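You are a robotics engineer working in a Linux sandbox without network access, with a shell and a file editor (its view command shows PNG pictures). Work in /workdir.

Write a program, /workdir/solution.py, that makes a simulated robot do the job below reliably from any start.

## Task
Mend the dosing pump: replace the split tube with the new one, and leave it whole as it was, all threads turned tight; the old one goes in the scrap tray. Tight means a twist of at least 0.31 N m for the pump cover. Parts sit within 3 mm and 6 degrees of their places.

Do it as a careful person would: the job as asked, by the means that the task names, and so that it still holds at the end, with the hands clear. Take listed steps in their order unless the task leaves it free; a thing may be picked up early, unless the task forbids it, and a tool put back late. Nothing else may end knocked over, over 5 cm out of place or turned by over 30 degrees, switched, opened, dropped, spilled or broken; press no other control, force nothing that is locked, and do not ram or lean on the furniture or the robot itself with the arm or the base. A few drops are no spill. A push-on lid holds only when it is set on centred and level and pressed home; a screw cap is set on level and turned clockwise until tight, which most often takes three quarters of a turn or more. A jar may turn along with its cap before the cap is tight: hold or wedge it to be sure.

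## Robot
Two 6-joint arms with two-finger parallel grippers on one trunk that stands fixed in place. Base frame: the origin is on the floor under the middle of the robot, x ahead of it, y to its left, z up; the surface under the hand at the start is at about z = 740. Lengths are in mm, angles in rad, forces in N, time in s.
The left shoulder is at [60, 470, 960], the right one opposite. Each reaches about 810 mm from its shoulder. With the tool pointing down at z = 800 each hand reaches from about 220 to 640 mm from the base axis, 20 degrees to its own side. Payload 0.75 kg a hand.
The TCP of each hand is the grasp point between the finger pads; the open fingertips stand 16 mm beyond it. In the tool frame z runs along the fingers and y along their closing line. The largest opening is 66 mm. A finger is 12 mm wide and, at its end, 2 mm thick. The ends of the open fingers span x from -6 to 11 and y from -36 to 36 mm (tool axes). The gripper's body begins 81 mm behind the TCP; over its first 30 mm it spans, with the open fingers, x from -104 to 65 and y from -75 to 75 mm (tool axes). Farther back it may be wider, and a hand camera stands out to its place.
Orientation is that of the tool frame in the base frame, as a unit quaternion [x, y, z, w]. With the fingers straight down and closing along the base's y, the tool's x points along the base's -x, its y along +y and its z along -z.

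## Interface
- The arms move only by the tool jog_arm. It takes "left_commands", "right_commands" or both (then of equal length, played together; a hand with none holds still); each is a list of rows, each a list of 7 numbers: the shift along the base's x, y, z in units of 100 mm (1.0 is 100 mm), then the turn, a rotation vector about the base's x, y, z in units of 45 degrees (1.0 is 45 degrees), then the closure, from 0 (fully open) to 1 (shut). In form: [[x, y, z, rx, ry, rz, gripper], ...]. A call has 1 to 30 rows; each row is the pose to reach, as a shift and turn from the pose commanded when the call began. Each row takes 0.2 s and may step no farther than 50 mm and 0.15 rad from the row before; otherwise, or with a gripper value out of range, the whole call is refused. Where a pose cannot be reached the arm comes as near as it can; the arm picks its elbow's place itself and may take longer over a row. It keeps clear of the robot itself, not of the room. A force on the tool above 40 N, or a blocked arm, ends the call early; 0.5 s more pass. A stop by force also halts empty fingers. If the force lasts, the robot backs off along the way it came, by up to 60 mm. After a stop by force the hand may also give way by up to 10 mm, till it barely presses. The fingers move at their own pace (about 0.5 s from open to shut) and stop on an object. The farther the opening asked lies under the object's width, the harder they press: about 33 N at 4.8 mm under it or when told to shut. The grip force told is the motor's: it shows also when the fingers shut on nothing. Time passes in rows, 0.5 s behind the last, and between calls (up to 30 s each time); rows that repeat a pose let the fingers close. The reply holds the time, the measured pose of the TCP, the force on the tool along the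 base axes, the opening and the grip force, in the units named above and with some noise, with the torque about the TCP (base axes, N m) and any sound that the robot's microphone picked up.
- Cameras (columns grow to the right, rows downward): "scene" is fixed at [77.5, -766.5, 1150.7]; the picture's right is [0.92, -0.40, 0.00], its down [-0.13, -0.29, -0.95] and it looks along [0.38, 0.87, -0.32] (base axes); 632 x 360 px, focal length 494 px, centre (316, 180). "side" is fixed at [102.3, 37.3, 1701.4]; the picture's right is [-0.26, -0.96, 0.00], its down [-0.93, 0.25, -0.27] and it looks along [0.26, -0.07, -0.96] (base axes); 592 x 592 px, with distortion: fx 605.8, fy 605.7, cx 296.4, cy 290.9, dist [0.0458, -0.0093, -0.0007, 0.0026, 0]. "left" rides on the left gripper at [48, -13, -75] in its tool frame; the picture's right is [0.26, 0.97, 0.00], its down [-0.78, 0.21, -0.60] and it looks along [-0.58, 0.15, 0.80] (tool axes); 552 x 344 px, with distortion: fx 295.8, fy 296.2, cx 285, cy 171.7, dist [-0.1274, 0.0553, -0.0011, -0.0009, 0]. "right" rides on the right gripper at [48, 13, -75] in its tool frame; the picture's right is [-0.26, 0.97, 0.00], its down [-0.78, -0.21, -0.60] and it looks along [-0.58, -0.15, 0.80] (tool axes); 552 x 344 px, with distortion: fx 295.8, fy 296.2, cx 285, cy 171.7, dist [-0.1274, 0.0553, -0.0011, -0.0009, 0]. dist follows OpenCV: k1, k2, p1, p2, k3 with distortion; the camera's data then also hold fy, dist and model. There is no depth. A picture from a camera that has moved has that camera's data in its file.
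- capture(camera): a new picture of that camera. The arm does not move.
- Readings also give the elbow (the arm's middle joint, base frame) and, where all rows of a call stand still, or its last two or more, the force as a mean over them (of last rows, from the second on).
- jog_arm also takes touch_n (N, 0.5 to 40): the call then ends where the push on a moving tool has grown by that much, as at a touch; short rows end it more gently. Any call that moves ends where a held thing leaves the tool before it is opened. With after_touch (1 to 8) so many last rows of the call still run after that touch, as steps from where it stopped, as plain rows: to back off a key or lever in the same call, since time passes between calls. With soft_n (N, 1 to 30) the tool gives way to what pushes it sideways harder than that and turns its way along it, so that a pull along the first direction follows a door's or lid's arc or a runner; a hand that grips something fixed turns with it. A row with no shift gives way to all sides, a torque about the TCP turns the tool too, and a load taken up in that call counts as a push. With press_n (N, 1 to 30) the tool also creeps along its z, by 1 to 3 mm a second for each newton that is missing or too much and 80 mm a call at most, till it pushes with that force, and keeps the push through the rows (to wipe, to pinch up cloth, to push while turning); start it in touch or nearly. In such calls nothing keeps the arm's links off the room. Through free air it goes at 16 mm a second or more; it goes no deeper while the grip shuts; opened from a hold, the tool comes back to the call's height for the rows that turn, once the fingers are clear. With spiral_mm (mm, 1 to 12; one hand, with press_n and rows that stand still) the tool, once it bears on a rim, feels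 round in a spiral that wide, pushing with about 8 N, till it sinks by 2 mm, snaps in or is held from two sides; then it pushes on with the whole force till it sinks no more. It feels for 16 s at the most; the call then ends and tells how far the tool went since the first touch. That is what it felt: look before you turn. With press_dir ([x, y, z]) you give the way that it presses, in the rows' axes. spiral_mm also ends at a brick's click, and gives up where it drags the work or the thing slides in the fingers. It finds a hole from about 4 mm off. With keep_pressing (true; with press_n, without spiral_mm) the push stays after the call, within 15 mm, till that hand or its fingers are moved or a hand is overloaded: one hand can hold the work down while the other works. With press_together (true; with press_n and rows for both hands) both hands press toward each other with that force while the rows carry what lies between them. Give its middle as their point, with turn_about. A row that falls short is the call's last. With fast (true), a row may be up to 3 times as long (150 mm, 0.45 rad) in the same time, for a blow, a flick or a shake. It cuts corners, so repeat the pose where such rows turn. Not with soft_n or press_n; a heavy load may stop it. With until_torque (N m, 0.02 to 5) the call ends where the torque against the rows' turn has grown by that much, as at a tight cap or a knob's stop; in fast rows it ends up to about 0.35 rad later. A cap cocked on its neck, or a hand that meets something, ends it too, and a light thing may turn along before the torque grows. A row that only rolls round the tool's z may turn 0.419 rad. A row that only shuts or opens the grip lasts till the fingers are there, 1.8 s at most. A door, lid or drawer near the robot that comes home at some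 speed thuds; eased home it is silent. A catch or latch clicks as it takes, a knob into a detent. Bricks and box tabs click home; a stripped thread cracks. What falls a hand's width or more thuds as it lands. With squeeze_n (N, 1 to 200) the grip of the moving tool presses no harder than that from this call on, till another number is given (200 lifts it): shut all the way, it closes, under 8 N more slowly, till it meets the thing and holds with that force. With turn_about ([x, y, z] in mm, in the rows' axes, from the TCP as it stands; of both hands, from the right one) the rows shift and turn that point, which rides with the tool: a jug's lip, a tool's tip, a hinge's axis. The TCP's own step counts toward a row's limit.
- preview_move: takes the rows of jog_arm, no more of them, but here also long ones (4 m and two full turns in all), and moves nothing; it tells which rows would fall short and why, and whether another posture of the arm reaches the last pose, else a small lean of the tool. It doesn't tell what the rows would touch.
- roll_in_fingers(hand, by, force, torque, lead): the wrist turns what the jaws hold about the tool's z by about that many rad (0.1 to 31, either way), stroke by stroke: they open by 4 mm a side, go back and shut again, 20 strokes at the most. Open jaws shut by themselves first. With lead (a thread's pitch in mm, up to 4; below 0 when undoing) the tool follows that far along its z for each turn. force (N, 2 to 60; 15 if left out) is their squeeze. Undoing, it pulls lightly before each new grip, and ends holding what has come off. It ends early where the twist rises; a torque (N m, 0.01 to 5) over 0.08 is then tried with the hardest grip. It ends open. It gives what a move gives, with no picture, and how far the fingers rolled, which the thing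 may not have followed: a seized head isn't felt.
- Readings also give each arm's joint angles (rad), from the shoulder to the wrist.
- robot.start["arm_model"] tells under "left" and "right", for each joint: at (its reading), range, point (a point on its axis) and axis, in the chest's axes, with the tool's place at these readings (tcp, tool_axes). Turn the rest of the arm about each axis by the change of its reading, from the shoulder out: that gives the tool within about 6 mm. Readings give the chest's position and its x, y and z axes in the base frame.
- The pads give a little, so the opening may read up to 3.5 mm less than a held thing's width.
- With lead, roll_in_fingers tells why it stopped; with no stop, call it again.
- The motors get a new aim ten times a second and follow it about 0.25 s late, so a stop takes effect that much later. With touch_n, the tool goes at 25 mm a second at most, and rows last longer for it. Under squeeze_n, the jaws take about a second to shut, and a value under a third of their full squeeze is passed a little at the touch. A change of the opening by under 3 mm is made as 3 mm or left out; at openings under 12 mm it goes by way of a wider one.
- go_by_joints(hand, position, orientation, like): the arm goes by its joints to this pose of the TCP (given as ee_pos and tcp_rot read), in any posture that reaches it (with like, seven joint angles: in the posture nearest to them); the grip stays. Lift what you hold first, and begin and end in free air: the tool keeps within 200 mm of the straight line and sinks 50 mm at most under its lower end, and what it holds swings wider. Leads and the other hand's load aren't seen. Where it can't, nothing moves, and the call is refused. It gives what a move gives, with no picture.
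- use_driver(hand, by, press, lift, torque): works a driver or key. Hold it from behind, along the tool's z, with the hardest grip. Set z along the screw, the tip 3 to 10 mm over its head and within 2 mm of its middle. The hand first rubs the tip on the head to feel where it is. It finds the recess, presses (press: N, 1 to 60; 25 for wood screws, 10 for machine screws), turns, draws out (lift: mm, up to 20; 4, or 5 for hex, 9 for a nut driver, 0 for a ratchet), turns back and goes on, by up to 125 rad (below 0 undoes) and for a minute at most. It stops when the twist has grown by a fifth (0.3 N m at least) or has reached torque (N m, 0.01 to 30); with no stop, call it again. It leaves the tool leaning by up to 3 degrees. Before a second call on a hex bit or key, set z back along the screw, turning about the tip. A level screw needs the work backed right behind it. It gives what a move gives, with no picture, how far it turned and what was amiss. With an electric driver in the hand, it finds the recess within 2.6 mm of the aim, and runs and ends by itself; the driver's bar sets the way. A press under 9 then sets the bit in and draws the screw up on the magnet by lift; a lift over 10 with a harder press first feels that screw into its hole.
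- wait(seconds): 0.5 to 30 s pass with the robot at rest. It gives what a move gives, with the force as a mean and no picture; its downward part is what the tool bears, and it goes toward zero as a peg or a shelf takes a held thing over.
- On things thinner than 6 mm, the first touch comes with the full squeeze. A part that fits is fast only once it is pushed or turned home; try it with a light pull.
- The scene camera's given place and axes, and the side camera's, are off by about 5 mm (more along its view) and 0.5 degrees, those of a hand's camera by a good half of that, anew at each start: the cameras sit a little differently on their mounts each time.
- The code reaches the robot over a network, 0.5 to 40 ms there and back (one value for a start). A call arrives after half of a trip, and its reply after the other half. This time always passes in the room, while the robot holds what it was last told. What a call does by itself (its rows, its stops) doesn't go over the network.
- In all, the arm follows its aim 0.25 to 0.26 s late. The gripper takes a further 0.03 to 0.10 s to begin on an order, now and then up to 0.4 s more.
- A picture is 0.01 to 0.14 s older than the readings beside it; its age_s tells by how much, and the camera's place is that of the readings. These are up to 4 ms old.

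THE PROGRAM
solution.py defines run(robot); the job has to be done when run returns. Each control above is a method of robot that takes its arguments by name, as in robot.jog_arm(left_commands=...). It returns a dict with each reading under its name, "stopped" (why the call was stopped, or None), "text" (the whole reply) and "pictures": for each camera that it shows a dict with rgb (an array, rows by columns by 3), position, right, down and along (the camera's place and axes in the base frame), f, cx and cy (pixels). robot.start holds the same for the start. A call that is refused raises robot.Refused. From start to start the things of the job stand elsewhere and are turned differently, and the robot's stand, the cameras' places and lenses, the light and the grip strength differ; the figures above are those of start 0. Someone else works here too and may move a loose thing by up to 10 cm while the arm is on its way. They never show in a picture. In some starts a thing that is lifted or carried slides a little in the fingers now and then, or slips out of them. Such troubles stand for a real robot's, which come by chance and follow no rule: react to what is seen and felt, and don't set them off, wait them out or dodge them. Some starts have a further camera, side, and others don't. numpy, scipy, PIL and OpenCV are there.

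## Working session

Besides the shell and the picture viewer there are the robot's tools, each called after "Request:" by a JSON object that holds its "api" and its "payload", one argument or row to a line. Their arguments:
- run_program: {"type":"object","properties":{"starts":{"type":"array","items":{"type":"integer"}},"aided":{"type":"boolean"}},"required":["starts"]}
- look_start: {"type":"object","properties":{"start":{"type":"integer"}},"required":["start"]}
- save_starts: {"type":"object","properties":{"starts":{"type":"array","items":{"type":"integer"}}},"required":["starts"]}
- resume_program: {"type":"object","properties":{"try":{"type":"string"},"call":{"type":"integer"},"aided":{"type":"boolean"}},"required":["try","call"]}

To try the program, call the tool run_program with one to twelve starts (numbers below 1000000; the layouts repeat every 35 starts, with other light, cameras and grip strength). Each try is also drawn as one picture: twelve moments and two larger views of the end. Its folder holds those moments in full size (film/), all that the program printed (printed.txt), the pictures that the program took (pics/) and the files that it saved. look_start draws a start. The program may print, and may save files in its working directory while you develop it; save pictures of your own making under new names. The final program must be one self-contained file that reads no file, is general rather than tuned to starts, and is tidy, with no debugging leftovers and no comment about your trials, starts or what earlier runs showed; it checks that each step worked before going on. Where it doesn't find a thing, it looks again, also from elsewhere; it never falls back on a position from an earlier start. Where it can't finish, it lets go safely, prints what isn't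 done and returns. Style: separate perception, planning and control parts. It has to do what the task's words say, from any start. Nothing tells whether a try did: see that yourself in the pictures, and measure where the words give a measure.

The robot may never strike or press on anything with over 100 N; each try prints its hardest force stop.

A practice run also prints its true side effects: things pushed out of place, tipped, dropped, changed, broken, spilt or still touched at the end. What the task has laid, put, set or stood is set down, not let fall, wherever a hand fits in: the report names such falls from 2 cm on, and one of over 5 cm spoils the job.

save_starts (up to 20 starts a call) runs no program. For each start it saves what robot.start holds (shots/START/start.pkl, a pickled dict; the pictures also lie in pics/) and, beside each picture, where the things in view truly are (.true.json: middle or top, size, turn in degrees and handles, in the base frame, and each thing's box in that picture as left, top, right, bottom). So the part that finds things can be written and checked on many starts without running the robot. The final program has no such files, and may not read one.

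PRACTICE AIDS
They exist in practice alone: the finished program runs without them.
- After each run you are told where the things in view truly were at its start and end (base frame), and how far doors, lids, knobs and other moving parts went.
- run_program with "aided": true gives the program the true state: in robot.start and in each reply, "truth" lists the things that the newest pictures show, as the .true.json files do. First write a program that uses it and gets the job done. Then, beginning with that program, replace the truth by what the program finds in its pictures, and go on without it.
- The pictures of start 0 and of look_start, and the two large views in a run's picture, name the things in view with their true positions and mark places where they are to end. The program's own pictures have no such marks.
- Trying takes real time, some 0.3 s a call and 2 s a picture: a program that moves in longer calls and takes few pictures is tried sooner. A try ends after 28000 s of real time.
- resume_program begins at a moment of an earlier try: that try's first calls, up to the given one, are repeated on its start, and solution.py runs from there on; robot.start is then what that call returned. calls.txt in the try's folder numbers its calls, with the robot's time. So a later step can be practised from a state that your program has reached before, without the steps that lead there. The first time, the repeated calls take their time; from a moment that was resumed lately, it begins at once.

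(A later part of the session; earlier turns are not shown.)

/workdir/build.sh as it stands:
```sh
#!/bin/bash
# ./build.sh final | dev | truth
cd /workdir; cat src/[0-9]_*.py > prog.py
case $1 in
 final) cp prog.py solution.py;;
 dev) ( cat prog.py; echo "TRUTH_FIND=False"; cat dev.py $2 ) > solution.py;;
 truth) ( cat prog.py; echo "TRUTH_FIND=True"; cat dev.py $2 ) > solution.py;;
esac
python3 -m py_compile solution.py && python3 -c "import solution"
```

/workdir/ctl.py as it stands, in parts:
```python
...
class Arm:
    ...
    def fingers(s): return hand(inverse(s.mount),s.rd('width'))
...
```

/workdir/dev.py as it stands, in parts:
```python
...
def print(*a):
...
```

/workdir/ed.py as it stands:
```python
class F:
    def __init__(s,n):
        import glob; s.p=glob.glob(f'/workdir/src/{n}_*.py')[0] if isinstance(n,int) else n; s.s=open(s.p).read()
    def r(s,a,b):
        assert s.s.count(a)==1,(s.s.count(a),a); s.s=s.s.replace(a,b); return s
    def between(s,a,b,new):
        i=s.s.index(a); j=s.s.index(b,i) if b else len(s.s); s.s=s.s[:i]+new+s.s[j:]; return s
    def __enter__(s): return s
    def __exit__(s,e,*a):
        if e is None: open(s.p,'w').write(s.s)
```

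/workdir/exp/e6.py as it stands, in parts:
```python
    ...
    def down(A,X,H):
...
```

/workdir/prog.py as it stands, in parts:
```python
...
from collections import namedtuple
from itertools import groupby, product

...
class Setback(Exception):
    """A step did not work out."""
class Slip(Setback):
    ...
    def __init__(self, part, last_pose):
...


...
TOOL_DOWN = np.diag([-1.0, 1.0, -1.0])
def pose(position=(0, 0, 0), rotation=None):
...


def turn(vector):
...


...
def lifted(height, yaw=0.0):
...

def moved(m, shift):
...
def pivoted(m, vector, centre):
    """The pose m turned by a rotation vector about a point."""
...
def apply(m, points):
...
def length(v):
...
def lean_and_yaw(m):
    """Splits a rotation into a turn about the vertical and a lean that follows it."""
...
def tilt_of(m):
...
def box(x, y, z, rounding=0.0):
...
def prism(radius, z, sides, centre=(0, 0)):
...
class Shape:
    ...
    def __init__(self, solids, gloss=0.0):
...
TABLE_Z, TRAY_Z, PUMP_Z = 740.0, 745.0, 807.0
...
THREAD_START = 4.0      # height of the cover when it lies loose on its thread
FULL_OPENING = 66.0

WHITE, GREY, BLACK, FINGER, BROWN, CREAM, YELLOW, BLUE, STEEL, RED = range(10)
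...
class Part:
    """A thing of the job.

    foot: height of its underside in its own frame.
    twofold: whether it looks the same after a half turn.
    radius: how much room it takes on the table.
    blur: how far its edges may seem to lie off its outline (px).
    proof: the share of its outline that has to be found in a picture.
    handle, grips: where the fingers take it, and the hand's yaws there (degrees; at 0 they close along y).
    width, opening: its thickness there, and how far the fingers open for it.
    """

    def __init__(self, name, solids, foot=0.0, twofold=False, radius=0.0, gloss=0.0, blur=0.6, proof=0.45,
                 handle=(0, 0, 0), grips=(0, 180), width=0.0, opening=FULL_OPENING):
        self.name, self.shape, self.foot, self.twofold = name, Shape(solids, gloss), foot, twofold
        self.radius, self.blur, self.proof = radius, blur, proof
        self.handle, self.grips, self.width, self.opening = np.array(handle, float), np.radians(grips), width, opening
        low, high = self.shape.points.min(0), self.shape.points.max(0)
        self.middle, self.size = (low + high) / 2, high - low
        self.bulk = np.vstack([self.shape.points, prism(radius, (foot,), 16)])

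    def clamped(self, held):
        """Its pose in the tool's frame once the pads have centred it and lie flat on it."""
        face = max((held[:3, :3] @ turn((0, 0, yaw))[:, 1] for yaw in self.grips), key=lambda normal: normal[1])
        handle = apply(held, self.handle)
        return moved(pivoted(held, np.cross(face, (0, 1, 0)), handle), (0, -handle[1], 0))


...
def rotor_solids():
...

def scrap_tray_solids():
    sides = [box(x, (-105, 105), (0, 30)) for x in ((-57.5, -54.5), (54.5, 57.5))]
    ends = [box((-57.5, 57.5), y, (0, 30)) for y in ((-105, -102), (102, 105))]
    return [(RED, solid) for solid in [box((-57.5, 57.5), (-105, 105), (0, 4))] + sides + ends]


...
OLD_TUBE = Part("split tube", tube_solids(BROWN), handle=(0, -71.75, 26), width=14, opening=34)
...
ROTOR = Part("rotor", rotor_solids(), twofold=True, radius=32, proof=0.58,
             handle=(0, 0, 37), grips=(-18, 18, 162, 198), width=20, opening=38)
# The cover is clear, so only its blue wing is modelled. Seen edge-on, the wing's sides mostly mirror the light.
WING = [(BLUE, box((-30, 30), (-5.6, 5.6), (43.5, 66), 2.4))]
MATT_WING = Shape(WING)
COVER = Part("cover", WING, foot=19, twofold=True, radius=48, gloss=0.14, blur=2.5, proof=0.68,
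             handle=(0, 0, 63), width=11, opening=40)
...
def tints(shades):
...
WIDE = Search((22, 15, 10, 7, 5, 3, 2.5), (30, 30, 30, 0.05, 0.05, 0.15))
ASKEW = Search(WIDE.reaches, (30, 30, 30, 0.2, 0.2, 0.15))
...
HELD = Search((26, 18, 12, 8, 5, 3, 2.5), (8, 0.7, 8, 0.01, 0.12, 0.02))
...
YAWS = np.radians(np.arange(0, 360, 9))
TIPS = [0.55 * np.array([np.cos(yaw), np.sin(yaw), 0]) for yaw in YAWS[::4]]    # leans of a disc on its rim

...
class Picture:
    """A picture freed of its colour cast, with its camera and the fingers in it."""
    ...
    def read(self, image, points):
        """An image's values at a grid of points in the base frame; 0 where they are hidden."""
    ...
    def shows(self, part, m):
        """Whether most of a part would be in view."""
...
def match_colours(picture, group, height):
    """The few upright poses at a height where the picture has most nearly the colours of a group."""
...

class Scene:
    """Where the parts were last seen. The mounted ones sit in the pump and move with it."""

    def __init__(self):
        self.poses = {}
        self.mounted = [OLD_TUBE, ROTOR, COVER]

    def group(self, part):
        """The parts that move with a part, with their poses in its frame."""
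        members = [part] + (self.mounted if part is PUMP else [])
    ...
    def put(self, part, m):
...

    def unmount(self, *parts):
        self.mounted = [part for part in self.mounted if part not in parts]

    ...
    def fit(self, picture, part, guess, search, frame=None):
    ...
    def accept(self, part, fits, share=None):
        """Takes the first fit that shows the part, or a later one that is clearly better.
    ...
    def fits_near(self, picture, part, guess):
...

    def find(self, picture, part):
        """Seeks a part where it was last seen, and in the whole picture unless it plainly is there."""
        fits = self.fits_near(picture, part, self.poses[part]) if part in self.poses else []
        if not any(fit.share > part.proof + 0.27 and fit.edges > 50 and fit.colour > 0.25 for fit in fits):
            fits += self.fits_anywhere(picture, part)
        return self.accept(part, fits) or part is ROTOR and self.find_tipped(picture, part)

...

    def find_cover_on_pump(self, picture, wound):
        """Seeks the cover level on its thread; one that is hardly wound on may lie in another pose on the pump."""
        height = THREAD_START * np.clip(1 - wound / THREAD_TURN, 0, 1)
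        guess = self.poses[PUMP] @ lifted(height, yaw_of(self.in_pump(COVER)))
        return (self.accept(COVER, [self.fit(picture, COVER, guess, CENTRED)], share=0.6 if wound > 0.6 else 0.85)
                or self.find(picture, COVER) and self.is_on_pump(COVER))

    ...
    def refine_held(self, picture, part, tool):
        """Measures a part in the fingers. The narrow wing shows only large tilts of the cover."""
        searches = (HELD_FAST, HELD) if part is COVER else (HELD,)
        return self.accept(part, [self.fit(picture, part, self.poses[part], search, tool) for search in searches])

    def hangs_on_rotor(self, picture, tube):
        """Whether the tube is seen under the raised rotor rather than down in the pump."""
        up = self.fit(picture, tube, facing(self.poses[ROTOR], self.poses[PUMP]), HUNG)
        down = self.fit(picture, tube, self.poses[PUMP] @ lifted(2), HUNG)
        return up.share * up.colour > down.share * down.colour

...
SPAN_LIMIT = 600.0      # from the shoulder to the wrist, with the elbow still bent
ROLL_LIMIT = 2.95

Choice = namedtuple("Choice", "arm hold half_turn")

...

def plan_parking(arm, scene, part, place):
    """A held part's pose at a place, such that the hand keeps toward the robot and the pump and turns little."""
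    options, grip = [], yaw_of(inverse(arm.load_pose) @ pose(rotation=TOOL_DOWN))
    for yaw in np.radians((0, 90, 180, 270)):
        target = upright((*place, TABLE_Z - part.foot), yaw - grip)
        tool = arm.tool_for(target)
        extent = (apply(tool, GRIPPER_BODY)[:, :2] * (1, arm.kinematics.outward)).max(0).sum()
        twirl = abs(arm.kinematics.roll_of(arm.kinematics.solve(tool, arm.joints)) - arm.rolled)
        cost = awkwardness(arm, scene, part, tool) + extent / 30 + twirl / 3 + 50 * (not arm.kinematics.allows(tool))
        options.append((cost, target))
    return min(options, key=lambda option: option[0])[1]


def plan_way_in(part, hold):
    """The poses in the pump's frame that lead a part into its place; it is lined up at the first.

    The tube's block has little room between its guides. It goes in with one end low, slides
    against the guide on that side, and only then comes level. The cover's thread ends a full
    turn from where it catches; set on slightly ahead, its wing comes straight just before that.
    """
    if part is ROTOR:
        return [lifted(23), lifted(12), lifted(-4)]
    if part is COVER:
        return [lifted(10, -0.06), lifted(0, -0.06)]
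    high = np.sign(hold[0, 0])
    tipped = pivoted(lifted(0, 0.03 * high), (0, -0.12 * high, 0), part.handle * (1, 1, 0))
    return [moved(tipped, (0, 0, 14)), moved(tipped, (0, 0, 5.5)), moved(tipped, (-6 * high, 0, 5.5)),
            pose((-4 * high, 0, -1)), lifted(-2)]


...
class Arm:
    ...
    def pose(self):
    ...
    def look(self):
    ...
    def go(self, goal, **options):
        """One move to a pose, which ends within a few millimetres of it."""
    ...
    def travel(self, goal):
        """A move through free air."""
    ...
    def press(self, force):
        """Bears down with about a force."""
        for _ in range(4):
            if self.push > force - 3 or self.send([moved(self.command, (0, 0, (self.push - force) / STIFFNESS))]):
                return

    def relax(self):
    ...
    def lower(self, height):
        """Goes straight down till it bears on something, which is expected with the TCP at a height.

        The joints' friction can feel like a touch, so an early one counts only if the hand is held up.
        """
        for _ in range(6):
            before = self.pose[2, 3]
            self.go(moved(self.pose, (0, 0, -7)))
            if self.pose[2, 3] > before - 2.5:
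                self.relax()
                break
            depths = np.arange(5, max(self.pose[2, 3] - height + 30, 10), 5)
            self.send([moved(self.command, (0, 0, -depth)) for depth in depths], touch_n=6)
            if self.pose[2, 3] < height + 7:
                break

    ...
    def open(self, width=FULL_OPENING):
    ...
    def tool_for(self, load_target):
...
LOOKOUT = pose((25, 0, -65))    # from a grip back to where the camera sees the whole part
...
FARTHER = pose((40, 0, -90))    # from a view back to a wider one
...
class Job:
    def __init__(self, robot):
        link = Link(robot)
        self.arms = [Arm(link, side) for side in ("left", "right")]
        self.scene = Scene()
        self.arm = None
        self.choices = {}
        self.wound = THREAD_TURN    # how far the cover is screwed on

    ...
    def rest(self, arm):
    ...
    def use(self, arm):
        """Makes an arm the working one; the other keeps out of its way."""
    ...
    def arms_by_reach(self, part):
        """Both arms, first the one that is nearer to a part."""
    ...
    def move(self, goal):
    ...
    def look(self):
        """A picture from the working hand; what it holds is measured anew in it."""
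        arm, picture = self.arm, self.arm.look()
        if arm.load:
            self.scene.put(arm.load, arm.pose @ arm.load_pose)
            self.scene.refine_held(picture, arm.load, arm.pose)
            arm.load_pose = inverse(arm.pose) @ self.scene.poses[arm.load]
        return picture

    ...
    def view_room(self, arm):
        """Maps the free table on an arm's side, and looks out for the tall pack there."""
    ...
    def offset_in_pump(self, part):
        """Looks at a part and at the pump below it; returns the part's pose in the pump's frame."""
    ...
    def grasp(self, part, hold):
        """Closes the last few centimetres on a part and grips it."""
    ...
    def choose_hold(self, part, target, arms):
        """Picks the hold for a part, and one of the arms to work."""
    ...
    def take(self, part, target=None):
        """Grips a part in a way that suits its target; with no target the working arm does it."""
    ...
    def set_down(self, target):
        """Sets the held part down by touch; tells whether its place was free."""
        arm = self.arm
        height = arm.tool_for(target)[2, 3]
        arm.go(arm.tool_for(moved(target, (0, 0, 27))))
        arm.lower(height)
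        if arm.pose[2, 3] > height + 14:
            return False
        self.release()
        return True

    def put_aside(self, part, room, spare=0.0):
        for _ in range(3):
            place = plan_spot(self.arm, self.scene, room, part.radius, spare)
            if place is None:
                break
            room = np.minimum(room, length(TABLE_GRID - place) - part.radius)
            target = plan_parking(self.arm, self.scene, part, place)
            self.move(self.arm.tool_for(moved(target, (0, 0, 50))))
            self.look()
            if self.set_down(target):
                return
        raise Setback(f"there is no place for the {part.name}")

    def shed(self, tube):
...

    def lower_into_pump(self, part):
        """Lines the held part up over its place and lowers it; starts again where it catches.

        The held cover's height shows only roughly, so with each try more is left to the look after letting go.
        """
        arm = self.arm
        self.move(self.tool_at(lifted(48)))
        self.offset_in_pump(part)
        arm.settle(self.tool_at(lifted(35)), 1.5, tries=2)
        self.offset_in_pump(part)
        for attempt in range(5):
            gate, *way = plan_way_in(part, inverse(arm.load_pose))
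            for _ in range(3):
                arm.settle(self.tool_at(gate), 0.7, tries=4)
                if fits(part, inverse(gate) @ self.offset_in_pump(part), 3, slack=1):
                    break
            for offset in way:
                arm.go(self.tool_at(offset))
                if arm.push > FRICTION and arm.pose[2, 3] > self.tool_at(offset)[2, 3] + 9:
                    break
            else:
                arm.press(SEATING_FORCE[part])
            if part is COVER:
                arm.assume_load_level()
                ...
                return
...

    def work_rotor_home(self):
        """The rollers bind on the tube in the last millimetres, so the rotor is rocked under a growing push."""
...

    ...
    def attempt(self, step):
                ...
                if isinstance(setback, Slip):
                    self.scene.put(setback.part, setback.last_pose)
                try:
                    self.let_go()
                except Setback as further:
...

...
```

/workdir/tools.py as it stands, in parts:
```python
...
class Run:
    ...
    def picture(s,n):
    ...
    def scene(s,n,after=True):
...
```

View /tmp/a.png

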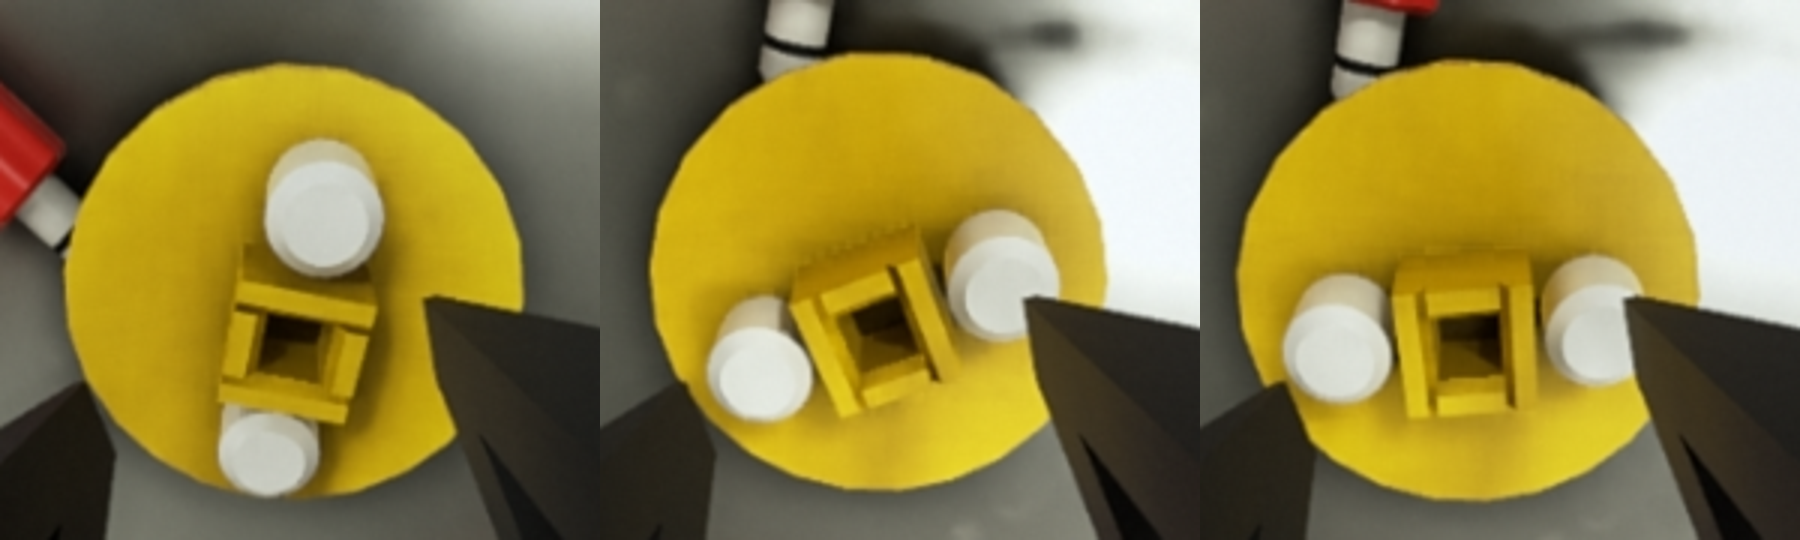

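```bash
cd /workdir && cat > /tmp/e3.py <<'EOF'
from ed import F
with F(1) as f:
    f.r('''    radius: how much room it takes on the table.
''','''    radius: how much room it takes on the table.
    droop: how far below its foot its rim may hang when it slides in the fingers.
''')
    f.r('''    def __init__(self, name, solids, foot=0.0, twofold=False, radius=0.0, gloss=0.0, blur=0.6, proof=0.45,
''','''    def __init__(self, name, solids, foot=0.0, twofold=False, radius=0.0, droop=0.0, gloss=0.0, blur=0.6, proof=0.45,
''')
    f.r("prism(radius, (foot,), 16)","prism(radius, (foot - droop,), 16)")
    f.r("radius=48, gloss","radius=48, droop=10, gloss")
    f.r('''def scrap_tray_solids():
''','''def overturned_rotor_solids():
    rollers = [(WHITE, prism(7, (2, 14.5), 16, (x, 0))) for x in (-18, 18)]
    hub = (YELLOW, box((-9, 9), (-9, 9), (0, 14.5)))
    return [(material, apply(FLIP, points)) for material, points in rotor_solids() + rollers + [hub]]


def scrap_tray_solids():
''')
    f.r('''FULL_OPENING = 66.0
''','''FLIP = pose((0, 0, 36), turn((np.pi, 0, 0)))    # stands the rotor on its knob, or back on its hub
FULL_OPENING = 66.0
''')
    f.r('''# The cover is clear''','''OVERTURNED = Part("overturned rotor", overturned_rotor_solids(), twofold=True, radius=32, proof=0.62,
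                  handle=(0, 0, 40), width=18, opening=38)
# The cover is clear''')
with F(2) as f:
    f.r("TIPS = [0.55 * np.array","TIPS = [0.55 * np.array")
    f.r('''class Scene:
''','''def shows_rollers(picture, m):
    """Whether the pale ends of the rollers are seen where an overturned rotor would have them."""
    ends = np.array([prism(4, (35,), 8, (x, 0)) for x in (-18, 18)])
    return picture.read(length(tints(picture.shades)) < 0.25, apply(m, ends)).mean() > 0.8


class Scene:
''')
    f.r('''        self.mounted = [OLD_TUBE, ROTOR, COVER]
''','''        self.mounted = [OLD_TUBE, ROTOR, COVER]
        self.rotor_fell = False
''')
    f.r('''    def unmount(self, *parts):
''','''    def flip_rotor(self):
        """Goes back to knowing the overturned rotor as the rotor, upside down."""
        if OVERTURNED in self.poses:
            self.poses[ROTOR] = self.poses.pop(OVERTURNED) @ FLIP

    def unmount(self, *parts):
''')
    f.r('''        fits = self.fits_near(picture, part, self.poses[part]) if part in self.poses else []
''','''        if part is ROTOR and self.rotor_fell and self.find_overturned(picture):
            raise Setback("the rotor lies upside down")
        fits = self.fits_near(picture, part, self.poses[part]) if part in self.poses else []
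''')
    f.between('''        return self.accept(part, fits) or part is ROTOR and self.find_tipped''','''    def find_cover_on_pump''','''        return self.accept(part, fits) or part is ROTOR and self.accept(part, self.fits_fallen(picture, part), 0.8)

    def find_overturned(self, picture):
        rotor = self.poses.pop(ROTOR)
        fits = self.fits_fallen(picture, OVERTURNED, YAWS[:20:5])
        if not self.accept(OVERTURNED, [fit for fit in fits if shows_rollers(picture, fit.pose)], share=0.72):
            self.poses[ROTOR] = rotor
        return OVERTURNED in self.poses

    def find_offered(self, picture, part):
        """Seeks a part in the other hand, whose readings may be centimetres off."""
        guesses = [self.poses[part] @ pose((x, y, 0)) for x, y in product((0, -18, 18, -36, 36), repeat=2)]
        return self.accept(part, [self.fit(picture, part, guess, WIDE) for guess in guesses])

''')
    f.r('''    def find(self, picture, part):
''','''    def fits_fallen(self, picture, part, yaws=(0,)):
        """Fits of a round part that has come to rest level or on its rim."""
        places = match_colours(picture, [(part.shape, np.eye(4))], TRAY_Z - part.foot)[:3]
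        guesses = [pivoted(m @ lifted(0, yaw), tip, apply(m, part.middle))
                   for m in places if picture.shows(part, m) for yaw, tip in product(yaws, TIPS + [np.zeros(3)])]
        fits = [self.fit(picture, part, guess, ASKEW) for guess in guesses]
        return [fit for fit in fits if abs(apply(fit.pose, part.shape.points)[:, 2].min() - TRAY_Z) < 15]

    def find(self, picture, part):
''')
    f.r('''        return self.accept(part, [self.fit(picture, part, self.poses[part], search, tool) for search in searches])
''','''        return self.accept(part, [self.fit(picture, part, self.poses[part], search, tool) for search in searches])

    def find_swung(self, picture, part, tool):
        """Seeks a held part that has swung round between the pads."""
        guesses = [pivoted(self.poses[part], angle * tool[:3, 1], tool[:3, 3]) for angle in np.linspace(-1.5, 1.5, 13)]
        return self.accept(part, [self.fit(picture, part, guess, HELD, tool) for guess in guesses], share=0.85)
''')
with F(3) as f:
    f.r('''def plan_parking(arm, scene, part, place):
''','''def plan_landing(arm, target):
    """The tool's pose that sets the held part down. One that has swung far round in the fingers lands on its edge."""
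    tool = arm.tool_for(target)
    lean = lean_and_yaw(tool @ pose(rotation=TOOL_DOWN))[0]
    tool = pivoted(tool, lean * (LEAN_LIMIT / max(length(lean), LEAN_LIMIT) - 1), tool[:3, 3])
    ground, lowest = (apply(m, arm.load.bulk)[:, 2].min() for m in (target, tool @ arm.load_pose))
    return moved(tool, (0, 0, ground - lowest))


def plan_parking(arm, scene, part, place):
''')
    f.r('''        tool = arm.tool_for(target)
        extent''','''        tool = plan_landing(arm, target)
        extent''')
    f.r('''ROLL_LIMIT = 2.95
''','''ROLL_LIMIT = 2.95
LEAN_LIMIT = 0.85       # keeps the gripper's body off the table
''')
    f.r('''def plan_way_in(part, hold):
''','''def plan_offer(arm):
    """The tool's pose that holds the rotor out between the arms, its knob toward the other one, the camera on top."""
    place = pose((370, 0, 1010), turn((arm.kinematics.outward * np.pi / 2, 0, 0)))
    return max((arm.tool_for(place @ lifted(0, yaw)) for yaw in (-np.pi / 2, np.pi / 2)), key=lambda tool: tool[2, 0])


def plan_way_in(part, hold):
''')
with F(5) as f:
    f.r('''        self.choices = {}
''','''        self.choices, self.spots = {}, {}
''')
    f.r('''            self.scene.refine_held(picture, arm.load, arm.pose)
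''','''            if not self.scene.refine_held(picture, arm.load, arm.pose):
                self.scene.find_swung(picture, arm.load, arm.pose)
''')
    f.r('''        height = arm.tool_for(target)[2, 3]
        arm.go(arm.tool_for(moved(target, (0, 0, 27))))
        arm.lower(height)
        if arm.pose[2, 3] > height + 14:
''','''        landing = plan_landing(arm, target)
        arm.go(moved(landing, (0, 0, 27)))
        arm.lower(landing[2, 3])
        if arm.pose[2, 3] > landing[2, 3] + 14:
''')
    f.r('''    def put_aside(self, part, room, spare=0.0):
''','''    def park(self, part, place):
        """Sets the held part down on the table; tells whether the place was free."""
        self.spots[part, self.arm] = place
        target = plan_parking(self.arm, self.scene, part, place)
        self.move(moved(plan_landing(self.arm, target), (0, 0, 50)))
        self.look()
        return self.set_down(target)

    def put_aside(self, part, room, spare=0.0):
''')
    f.r('''            target = plan_parking(self.arm, self.scene, part, place)
            self.move(self.arm.tool_for(moved(target, (0, 0, 50))))
            self.look()
            if self.set_down(target):
                return
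        raise Setback(f"there is no place for the {part.name}")
''','''            if self.park(part, place):
                return
        raise Setback(f"there is no place for the {part.name}")

    def take_offered(self, part):
        """Grips a part that the other hand holds out; tells whether it did."""
        hold = self.choose_hold(part, None, [self.arm])
        self.arm.travel(self.scene.poses[part] @ hold @ LOOKOUT)
        for _ in range(3):
            with suppress(Setback):
                if self.scene.find_offered(self.look(), part):
                    self.grasp(part, hold)
                    return True
            self.arm.open()
            self.arm.travel(self.scene.poses[part] @ hold @ FARTHER)
        return False

    def right_rotor(self):
        """Turns the fallen rotor over: one hand holds it out by the hub, the other takes the knob and sets it down."""
        giver, taker = self.arms_by_reach(OVERTURNED)
        room = self.view_room(taker)
        self.use(giver)
        try:
            self.take(OVERTURNED)
            self.look()
        finally:
            self.scene.flip_rotor()
        giver.load, giver.load_pose, found_at = ROTOR, giver.load_pose @ FLIP, giver.pose
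        self.move(plan_offer(giver))
        self.scene.put(ROTOR, giver.pose @ giver.load_pose)
        self.arm = taker
        if not self.take_offered(ROTOR):
            self.use(giver)
            self.move(moved(found_at, (0, 0, 30)))
            raise Setback("the rotor cannot be handed over")
        giver.open()
        giver.travel(giver.pose @ LOOKOUT)
        self.rest(giver)
        self.put_aside(ROTOR, room)
''')
    f.r('''    def lower_into_pump(self, part):
''','''    def offset_of_load(self):
        """The held part's pose in the pump's frame. If it has swung round, it is put back to be taken anew."""
        part = self.arm.load
        offset = self.offset_in_pump(part)
        if tilt_of(offset) > 0.5:
            if (part, self.arm) in self.spots:
                self.park(part, self.spots[part, self.arm])
            raise Setback(f"the {part.name} swung round in the fingers")
        return offset

    def lower_into_pump(self, part):
''')
    i=f.s.index("    def lower_into_pump"); j=f.s.index("    def work_rotor_home")
    f.s=f.s[:i]+f.s[i:j].replace("self.offset_in_pump(part)","self.offset_of_load()")+f.s[j:]
    f.r('''        for _ in range(4):
            try:
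                step()
''','''        for _ in range(6):
            try:
                if OVERTURNED in self.scene.poses:
                    self.right_rotor()
                step()
''')
    f.r('''                    self.scene.put(setback.part, setback.last_pose)
''','''                    self.scene.put(setback.part, setback.last_pose)
                    self.scene.rotor_fell |= setback.part is ROTOR
''')
with F(0) as f:
    f.r("from itertools","from contextlib import suppress\nfrom itertools")
EOF
PYTHONPATH=. python3 /tmp/e3.py && ./build.sh final && cat > ov.py <<'EOF'
import sys,glob,json,pickle,time,numpy as np
from PIL import Image
from prog import *
def say(m):
    l,y=lean_and_yaw(m); return '(%.1f %.1f %.1f|%.1f %.1f %.1f)'%(*m[:3,3],*np.degrees([l[0],l[1],y]))
def load(f):
    d=json.load(open(f[:-4]+'.json')); d['rgb']=np.array(Image.open(f).convert('RGB'))
    cam=pose(d['position'],Rotation.from_matrix(np.transpose([d['right'],d['down'],d['along']])).as_matrix())
    return Picture(d,cam,[])
if __name__=='__main__':
  for n in (222,228,231,247,252,256,260,279,284,300,304):
    p=load(f'runs/073_start230/pics/{n}_right.png'); sc=Scene(); sc.mounted=[]
    t=time.time(); fits=sorted(sc.fits_fallen(p,OVERTURNED,YAWS[:20:5]),key=lambda f:-f.share)
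    print(n,'%.1fs'%(time.time()-t),len(fits),*['%.2f/%d c%.2f r%d %s'%(f.share,f.edges,f.colour,shows_rollers(p,f.pose),say(f.pose)) for f in fits[:2]])
EOF
python3 ov.py
```

```text
222 2.2s 130 0.57/60 c0.46 r0 (349.5 -399.8 733.1|4.7 0.8 90.1) 0.56/59 c0.50 r0 (350.4 -404.0 732.0|1.5 0.1 0.2)
228 3.3s 128 0.71/157 c0.65 r0 (410.3 -419.8 741.0|3.8 0.4 -97.1) 0.70/163 c0.64 r0 (410.8 -419.9 740.3|2.6 -1.4 88.0)
231 4.1s 130 0.59/233 c0.53 r0 (407.1 -422.4 739.2|3.8 -0.8 127.7) 0.59/220 c0.55 r0 (406.9 -422.3 739.2|4.3 0.1 78.2)
247 1.6s 88 0.57/56 c0.45 r0 (370.0 -421.6 731.8|3.9 1.1 -116.9) 0.57/51 c0.55 r0 (369.8 -421.0 731.7|4.3 1.6 -161.8)
252 2.7s 114 0.77/151 c0.64 r0 (404.9 -429.3 740.1|2.9 1.2 -159.9) 0.76/152 c0.64 r0 (404.9 -429.1 740.2|3.3 1.1 -160.2)
256 3.1s 115 0.86/149 c0.73 r1 (431.7 -434.4 747.7|3.7 0.0 26.1) 0.85/151 c0.73 r1 (432.0 -434.2 747.4|3.7 -0.5 -153.8)
260 4.0s 127 0.78/226 c0.56 r1 (428.4 -433.2 745.7|3.1 0.8 25.9) 0.78/225 c0.57 r1 (428.5 -433.1 745.7|3.3 0.8 -154.1)
279 3.3s 119 0.77/173 c0.70 r1 (434.6 -426.8 746.1|4.8 0.7 -152.5) 0.77/171 c0.72 r1 (434.3 -426.6 745.9|5.2 1.9 26.9)
284 3.0s 88 0.69/246 c0.66 r1 (430.5 -432.2 744.4|5.0 -1.2 25.5) 0.69/241 c0.66 r1 (429.7 -432.4 744.7|3.9 1.7 -153.4)
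300 3.3s 129 0.75/173 c0.70 r1 (432.9 -428.6 745.4|6.8 0.3 -171.9) 0.74/172 c0.69 r1 (433.0 -428.6 745.4|6.7 0.2 7.8)
304 4.0s 125 0.65/251 c0.60 r1 (428.5 -434.1 744.6|4.7 0.4 4.4) 0.65/251 c0.61 r1 (428.7 -434.2 744.6|4.7 -0.2 5.4)
```

```bash
cd /workdir && ls && wc -l src/*.py && cat build.sh && ls runs | tail -30
```

```text
__pycache__
a1.py
a2.py
a3.py
a4.py
a5.py
a6.py
ba.py
ba2.py
ba3.py
ba4.py
build.sh
cand.pkl
cov.py
cov2.py
cov3.py
cov4.py
cs.py
ctl.py
cv1.py
cv2_.py
cv3_.py
cy.py
dbg.py
dev.py
ds.pkl
ds.py
e1.py
ed.py
ev.py
exp
f1.py
f2.py
f3.pkl
f3.py
f4.py
f5.py
f6.py
final_v1.py
final_v2.py
final_v3.py
final_v4.py
final_v5.py
final_v6.py
fing.py
fr.py
fr2.py
fz.py
kin.py
lay.py
lg.sh
mg.py
mm.py
models.py
mont.py
mounts.pkl
mv.py
ov.py
pf.pkl
pf.py
pics
pm.py
pp.sh
prog.py
reach.py
rect.py
runs
shots
solution.py
src
src_bak8
st.py
start0
summ.py
t1.py
t2.py
t3.py
t4.py
tools.py
tq.py
tri.py
tri2.py
un.py
v
vis.py
vis_old.py
zoom.py
  201 src/0_geometry.py
  120 src/1_models.py
  451 src/2_perception.py
  273 src/3_planning.py
  228 src/4_control.py
  607 src/5_job.py
 1880 total
#!/bin/bash
# ./build.sh final | dev | truth
cd /workdir; cat src/[0-9]_*.py > prog.py
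case $1 in
 final) cp prog.py solution.py;;
 dev) ( cat prog.py; echo "TRUTH_FIND=False"; cat dev.py $2 ) > solution.py;;
 truth) ( cat prog.py; echo "TRUTH_FIND=True"; cat dev.py $2 ) > solution.py;;
esac
python3 -m py_compile solution.py && python3 -c "import solution"
073_start224
073_start225
073_start226
073_start227
073_start228
073_start229
073_start230
073_start231
073_start232
073_start233
073_start234
073_start235
075_start228
076_start231
077_start225
078_start215
078_start221
078_start225
078_start228
078_start231
078_start234
079_start225
079_start228
079_start234
080_start215
080_start221
080_start225
080_start228
080_start231
080_start234
```

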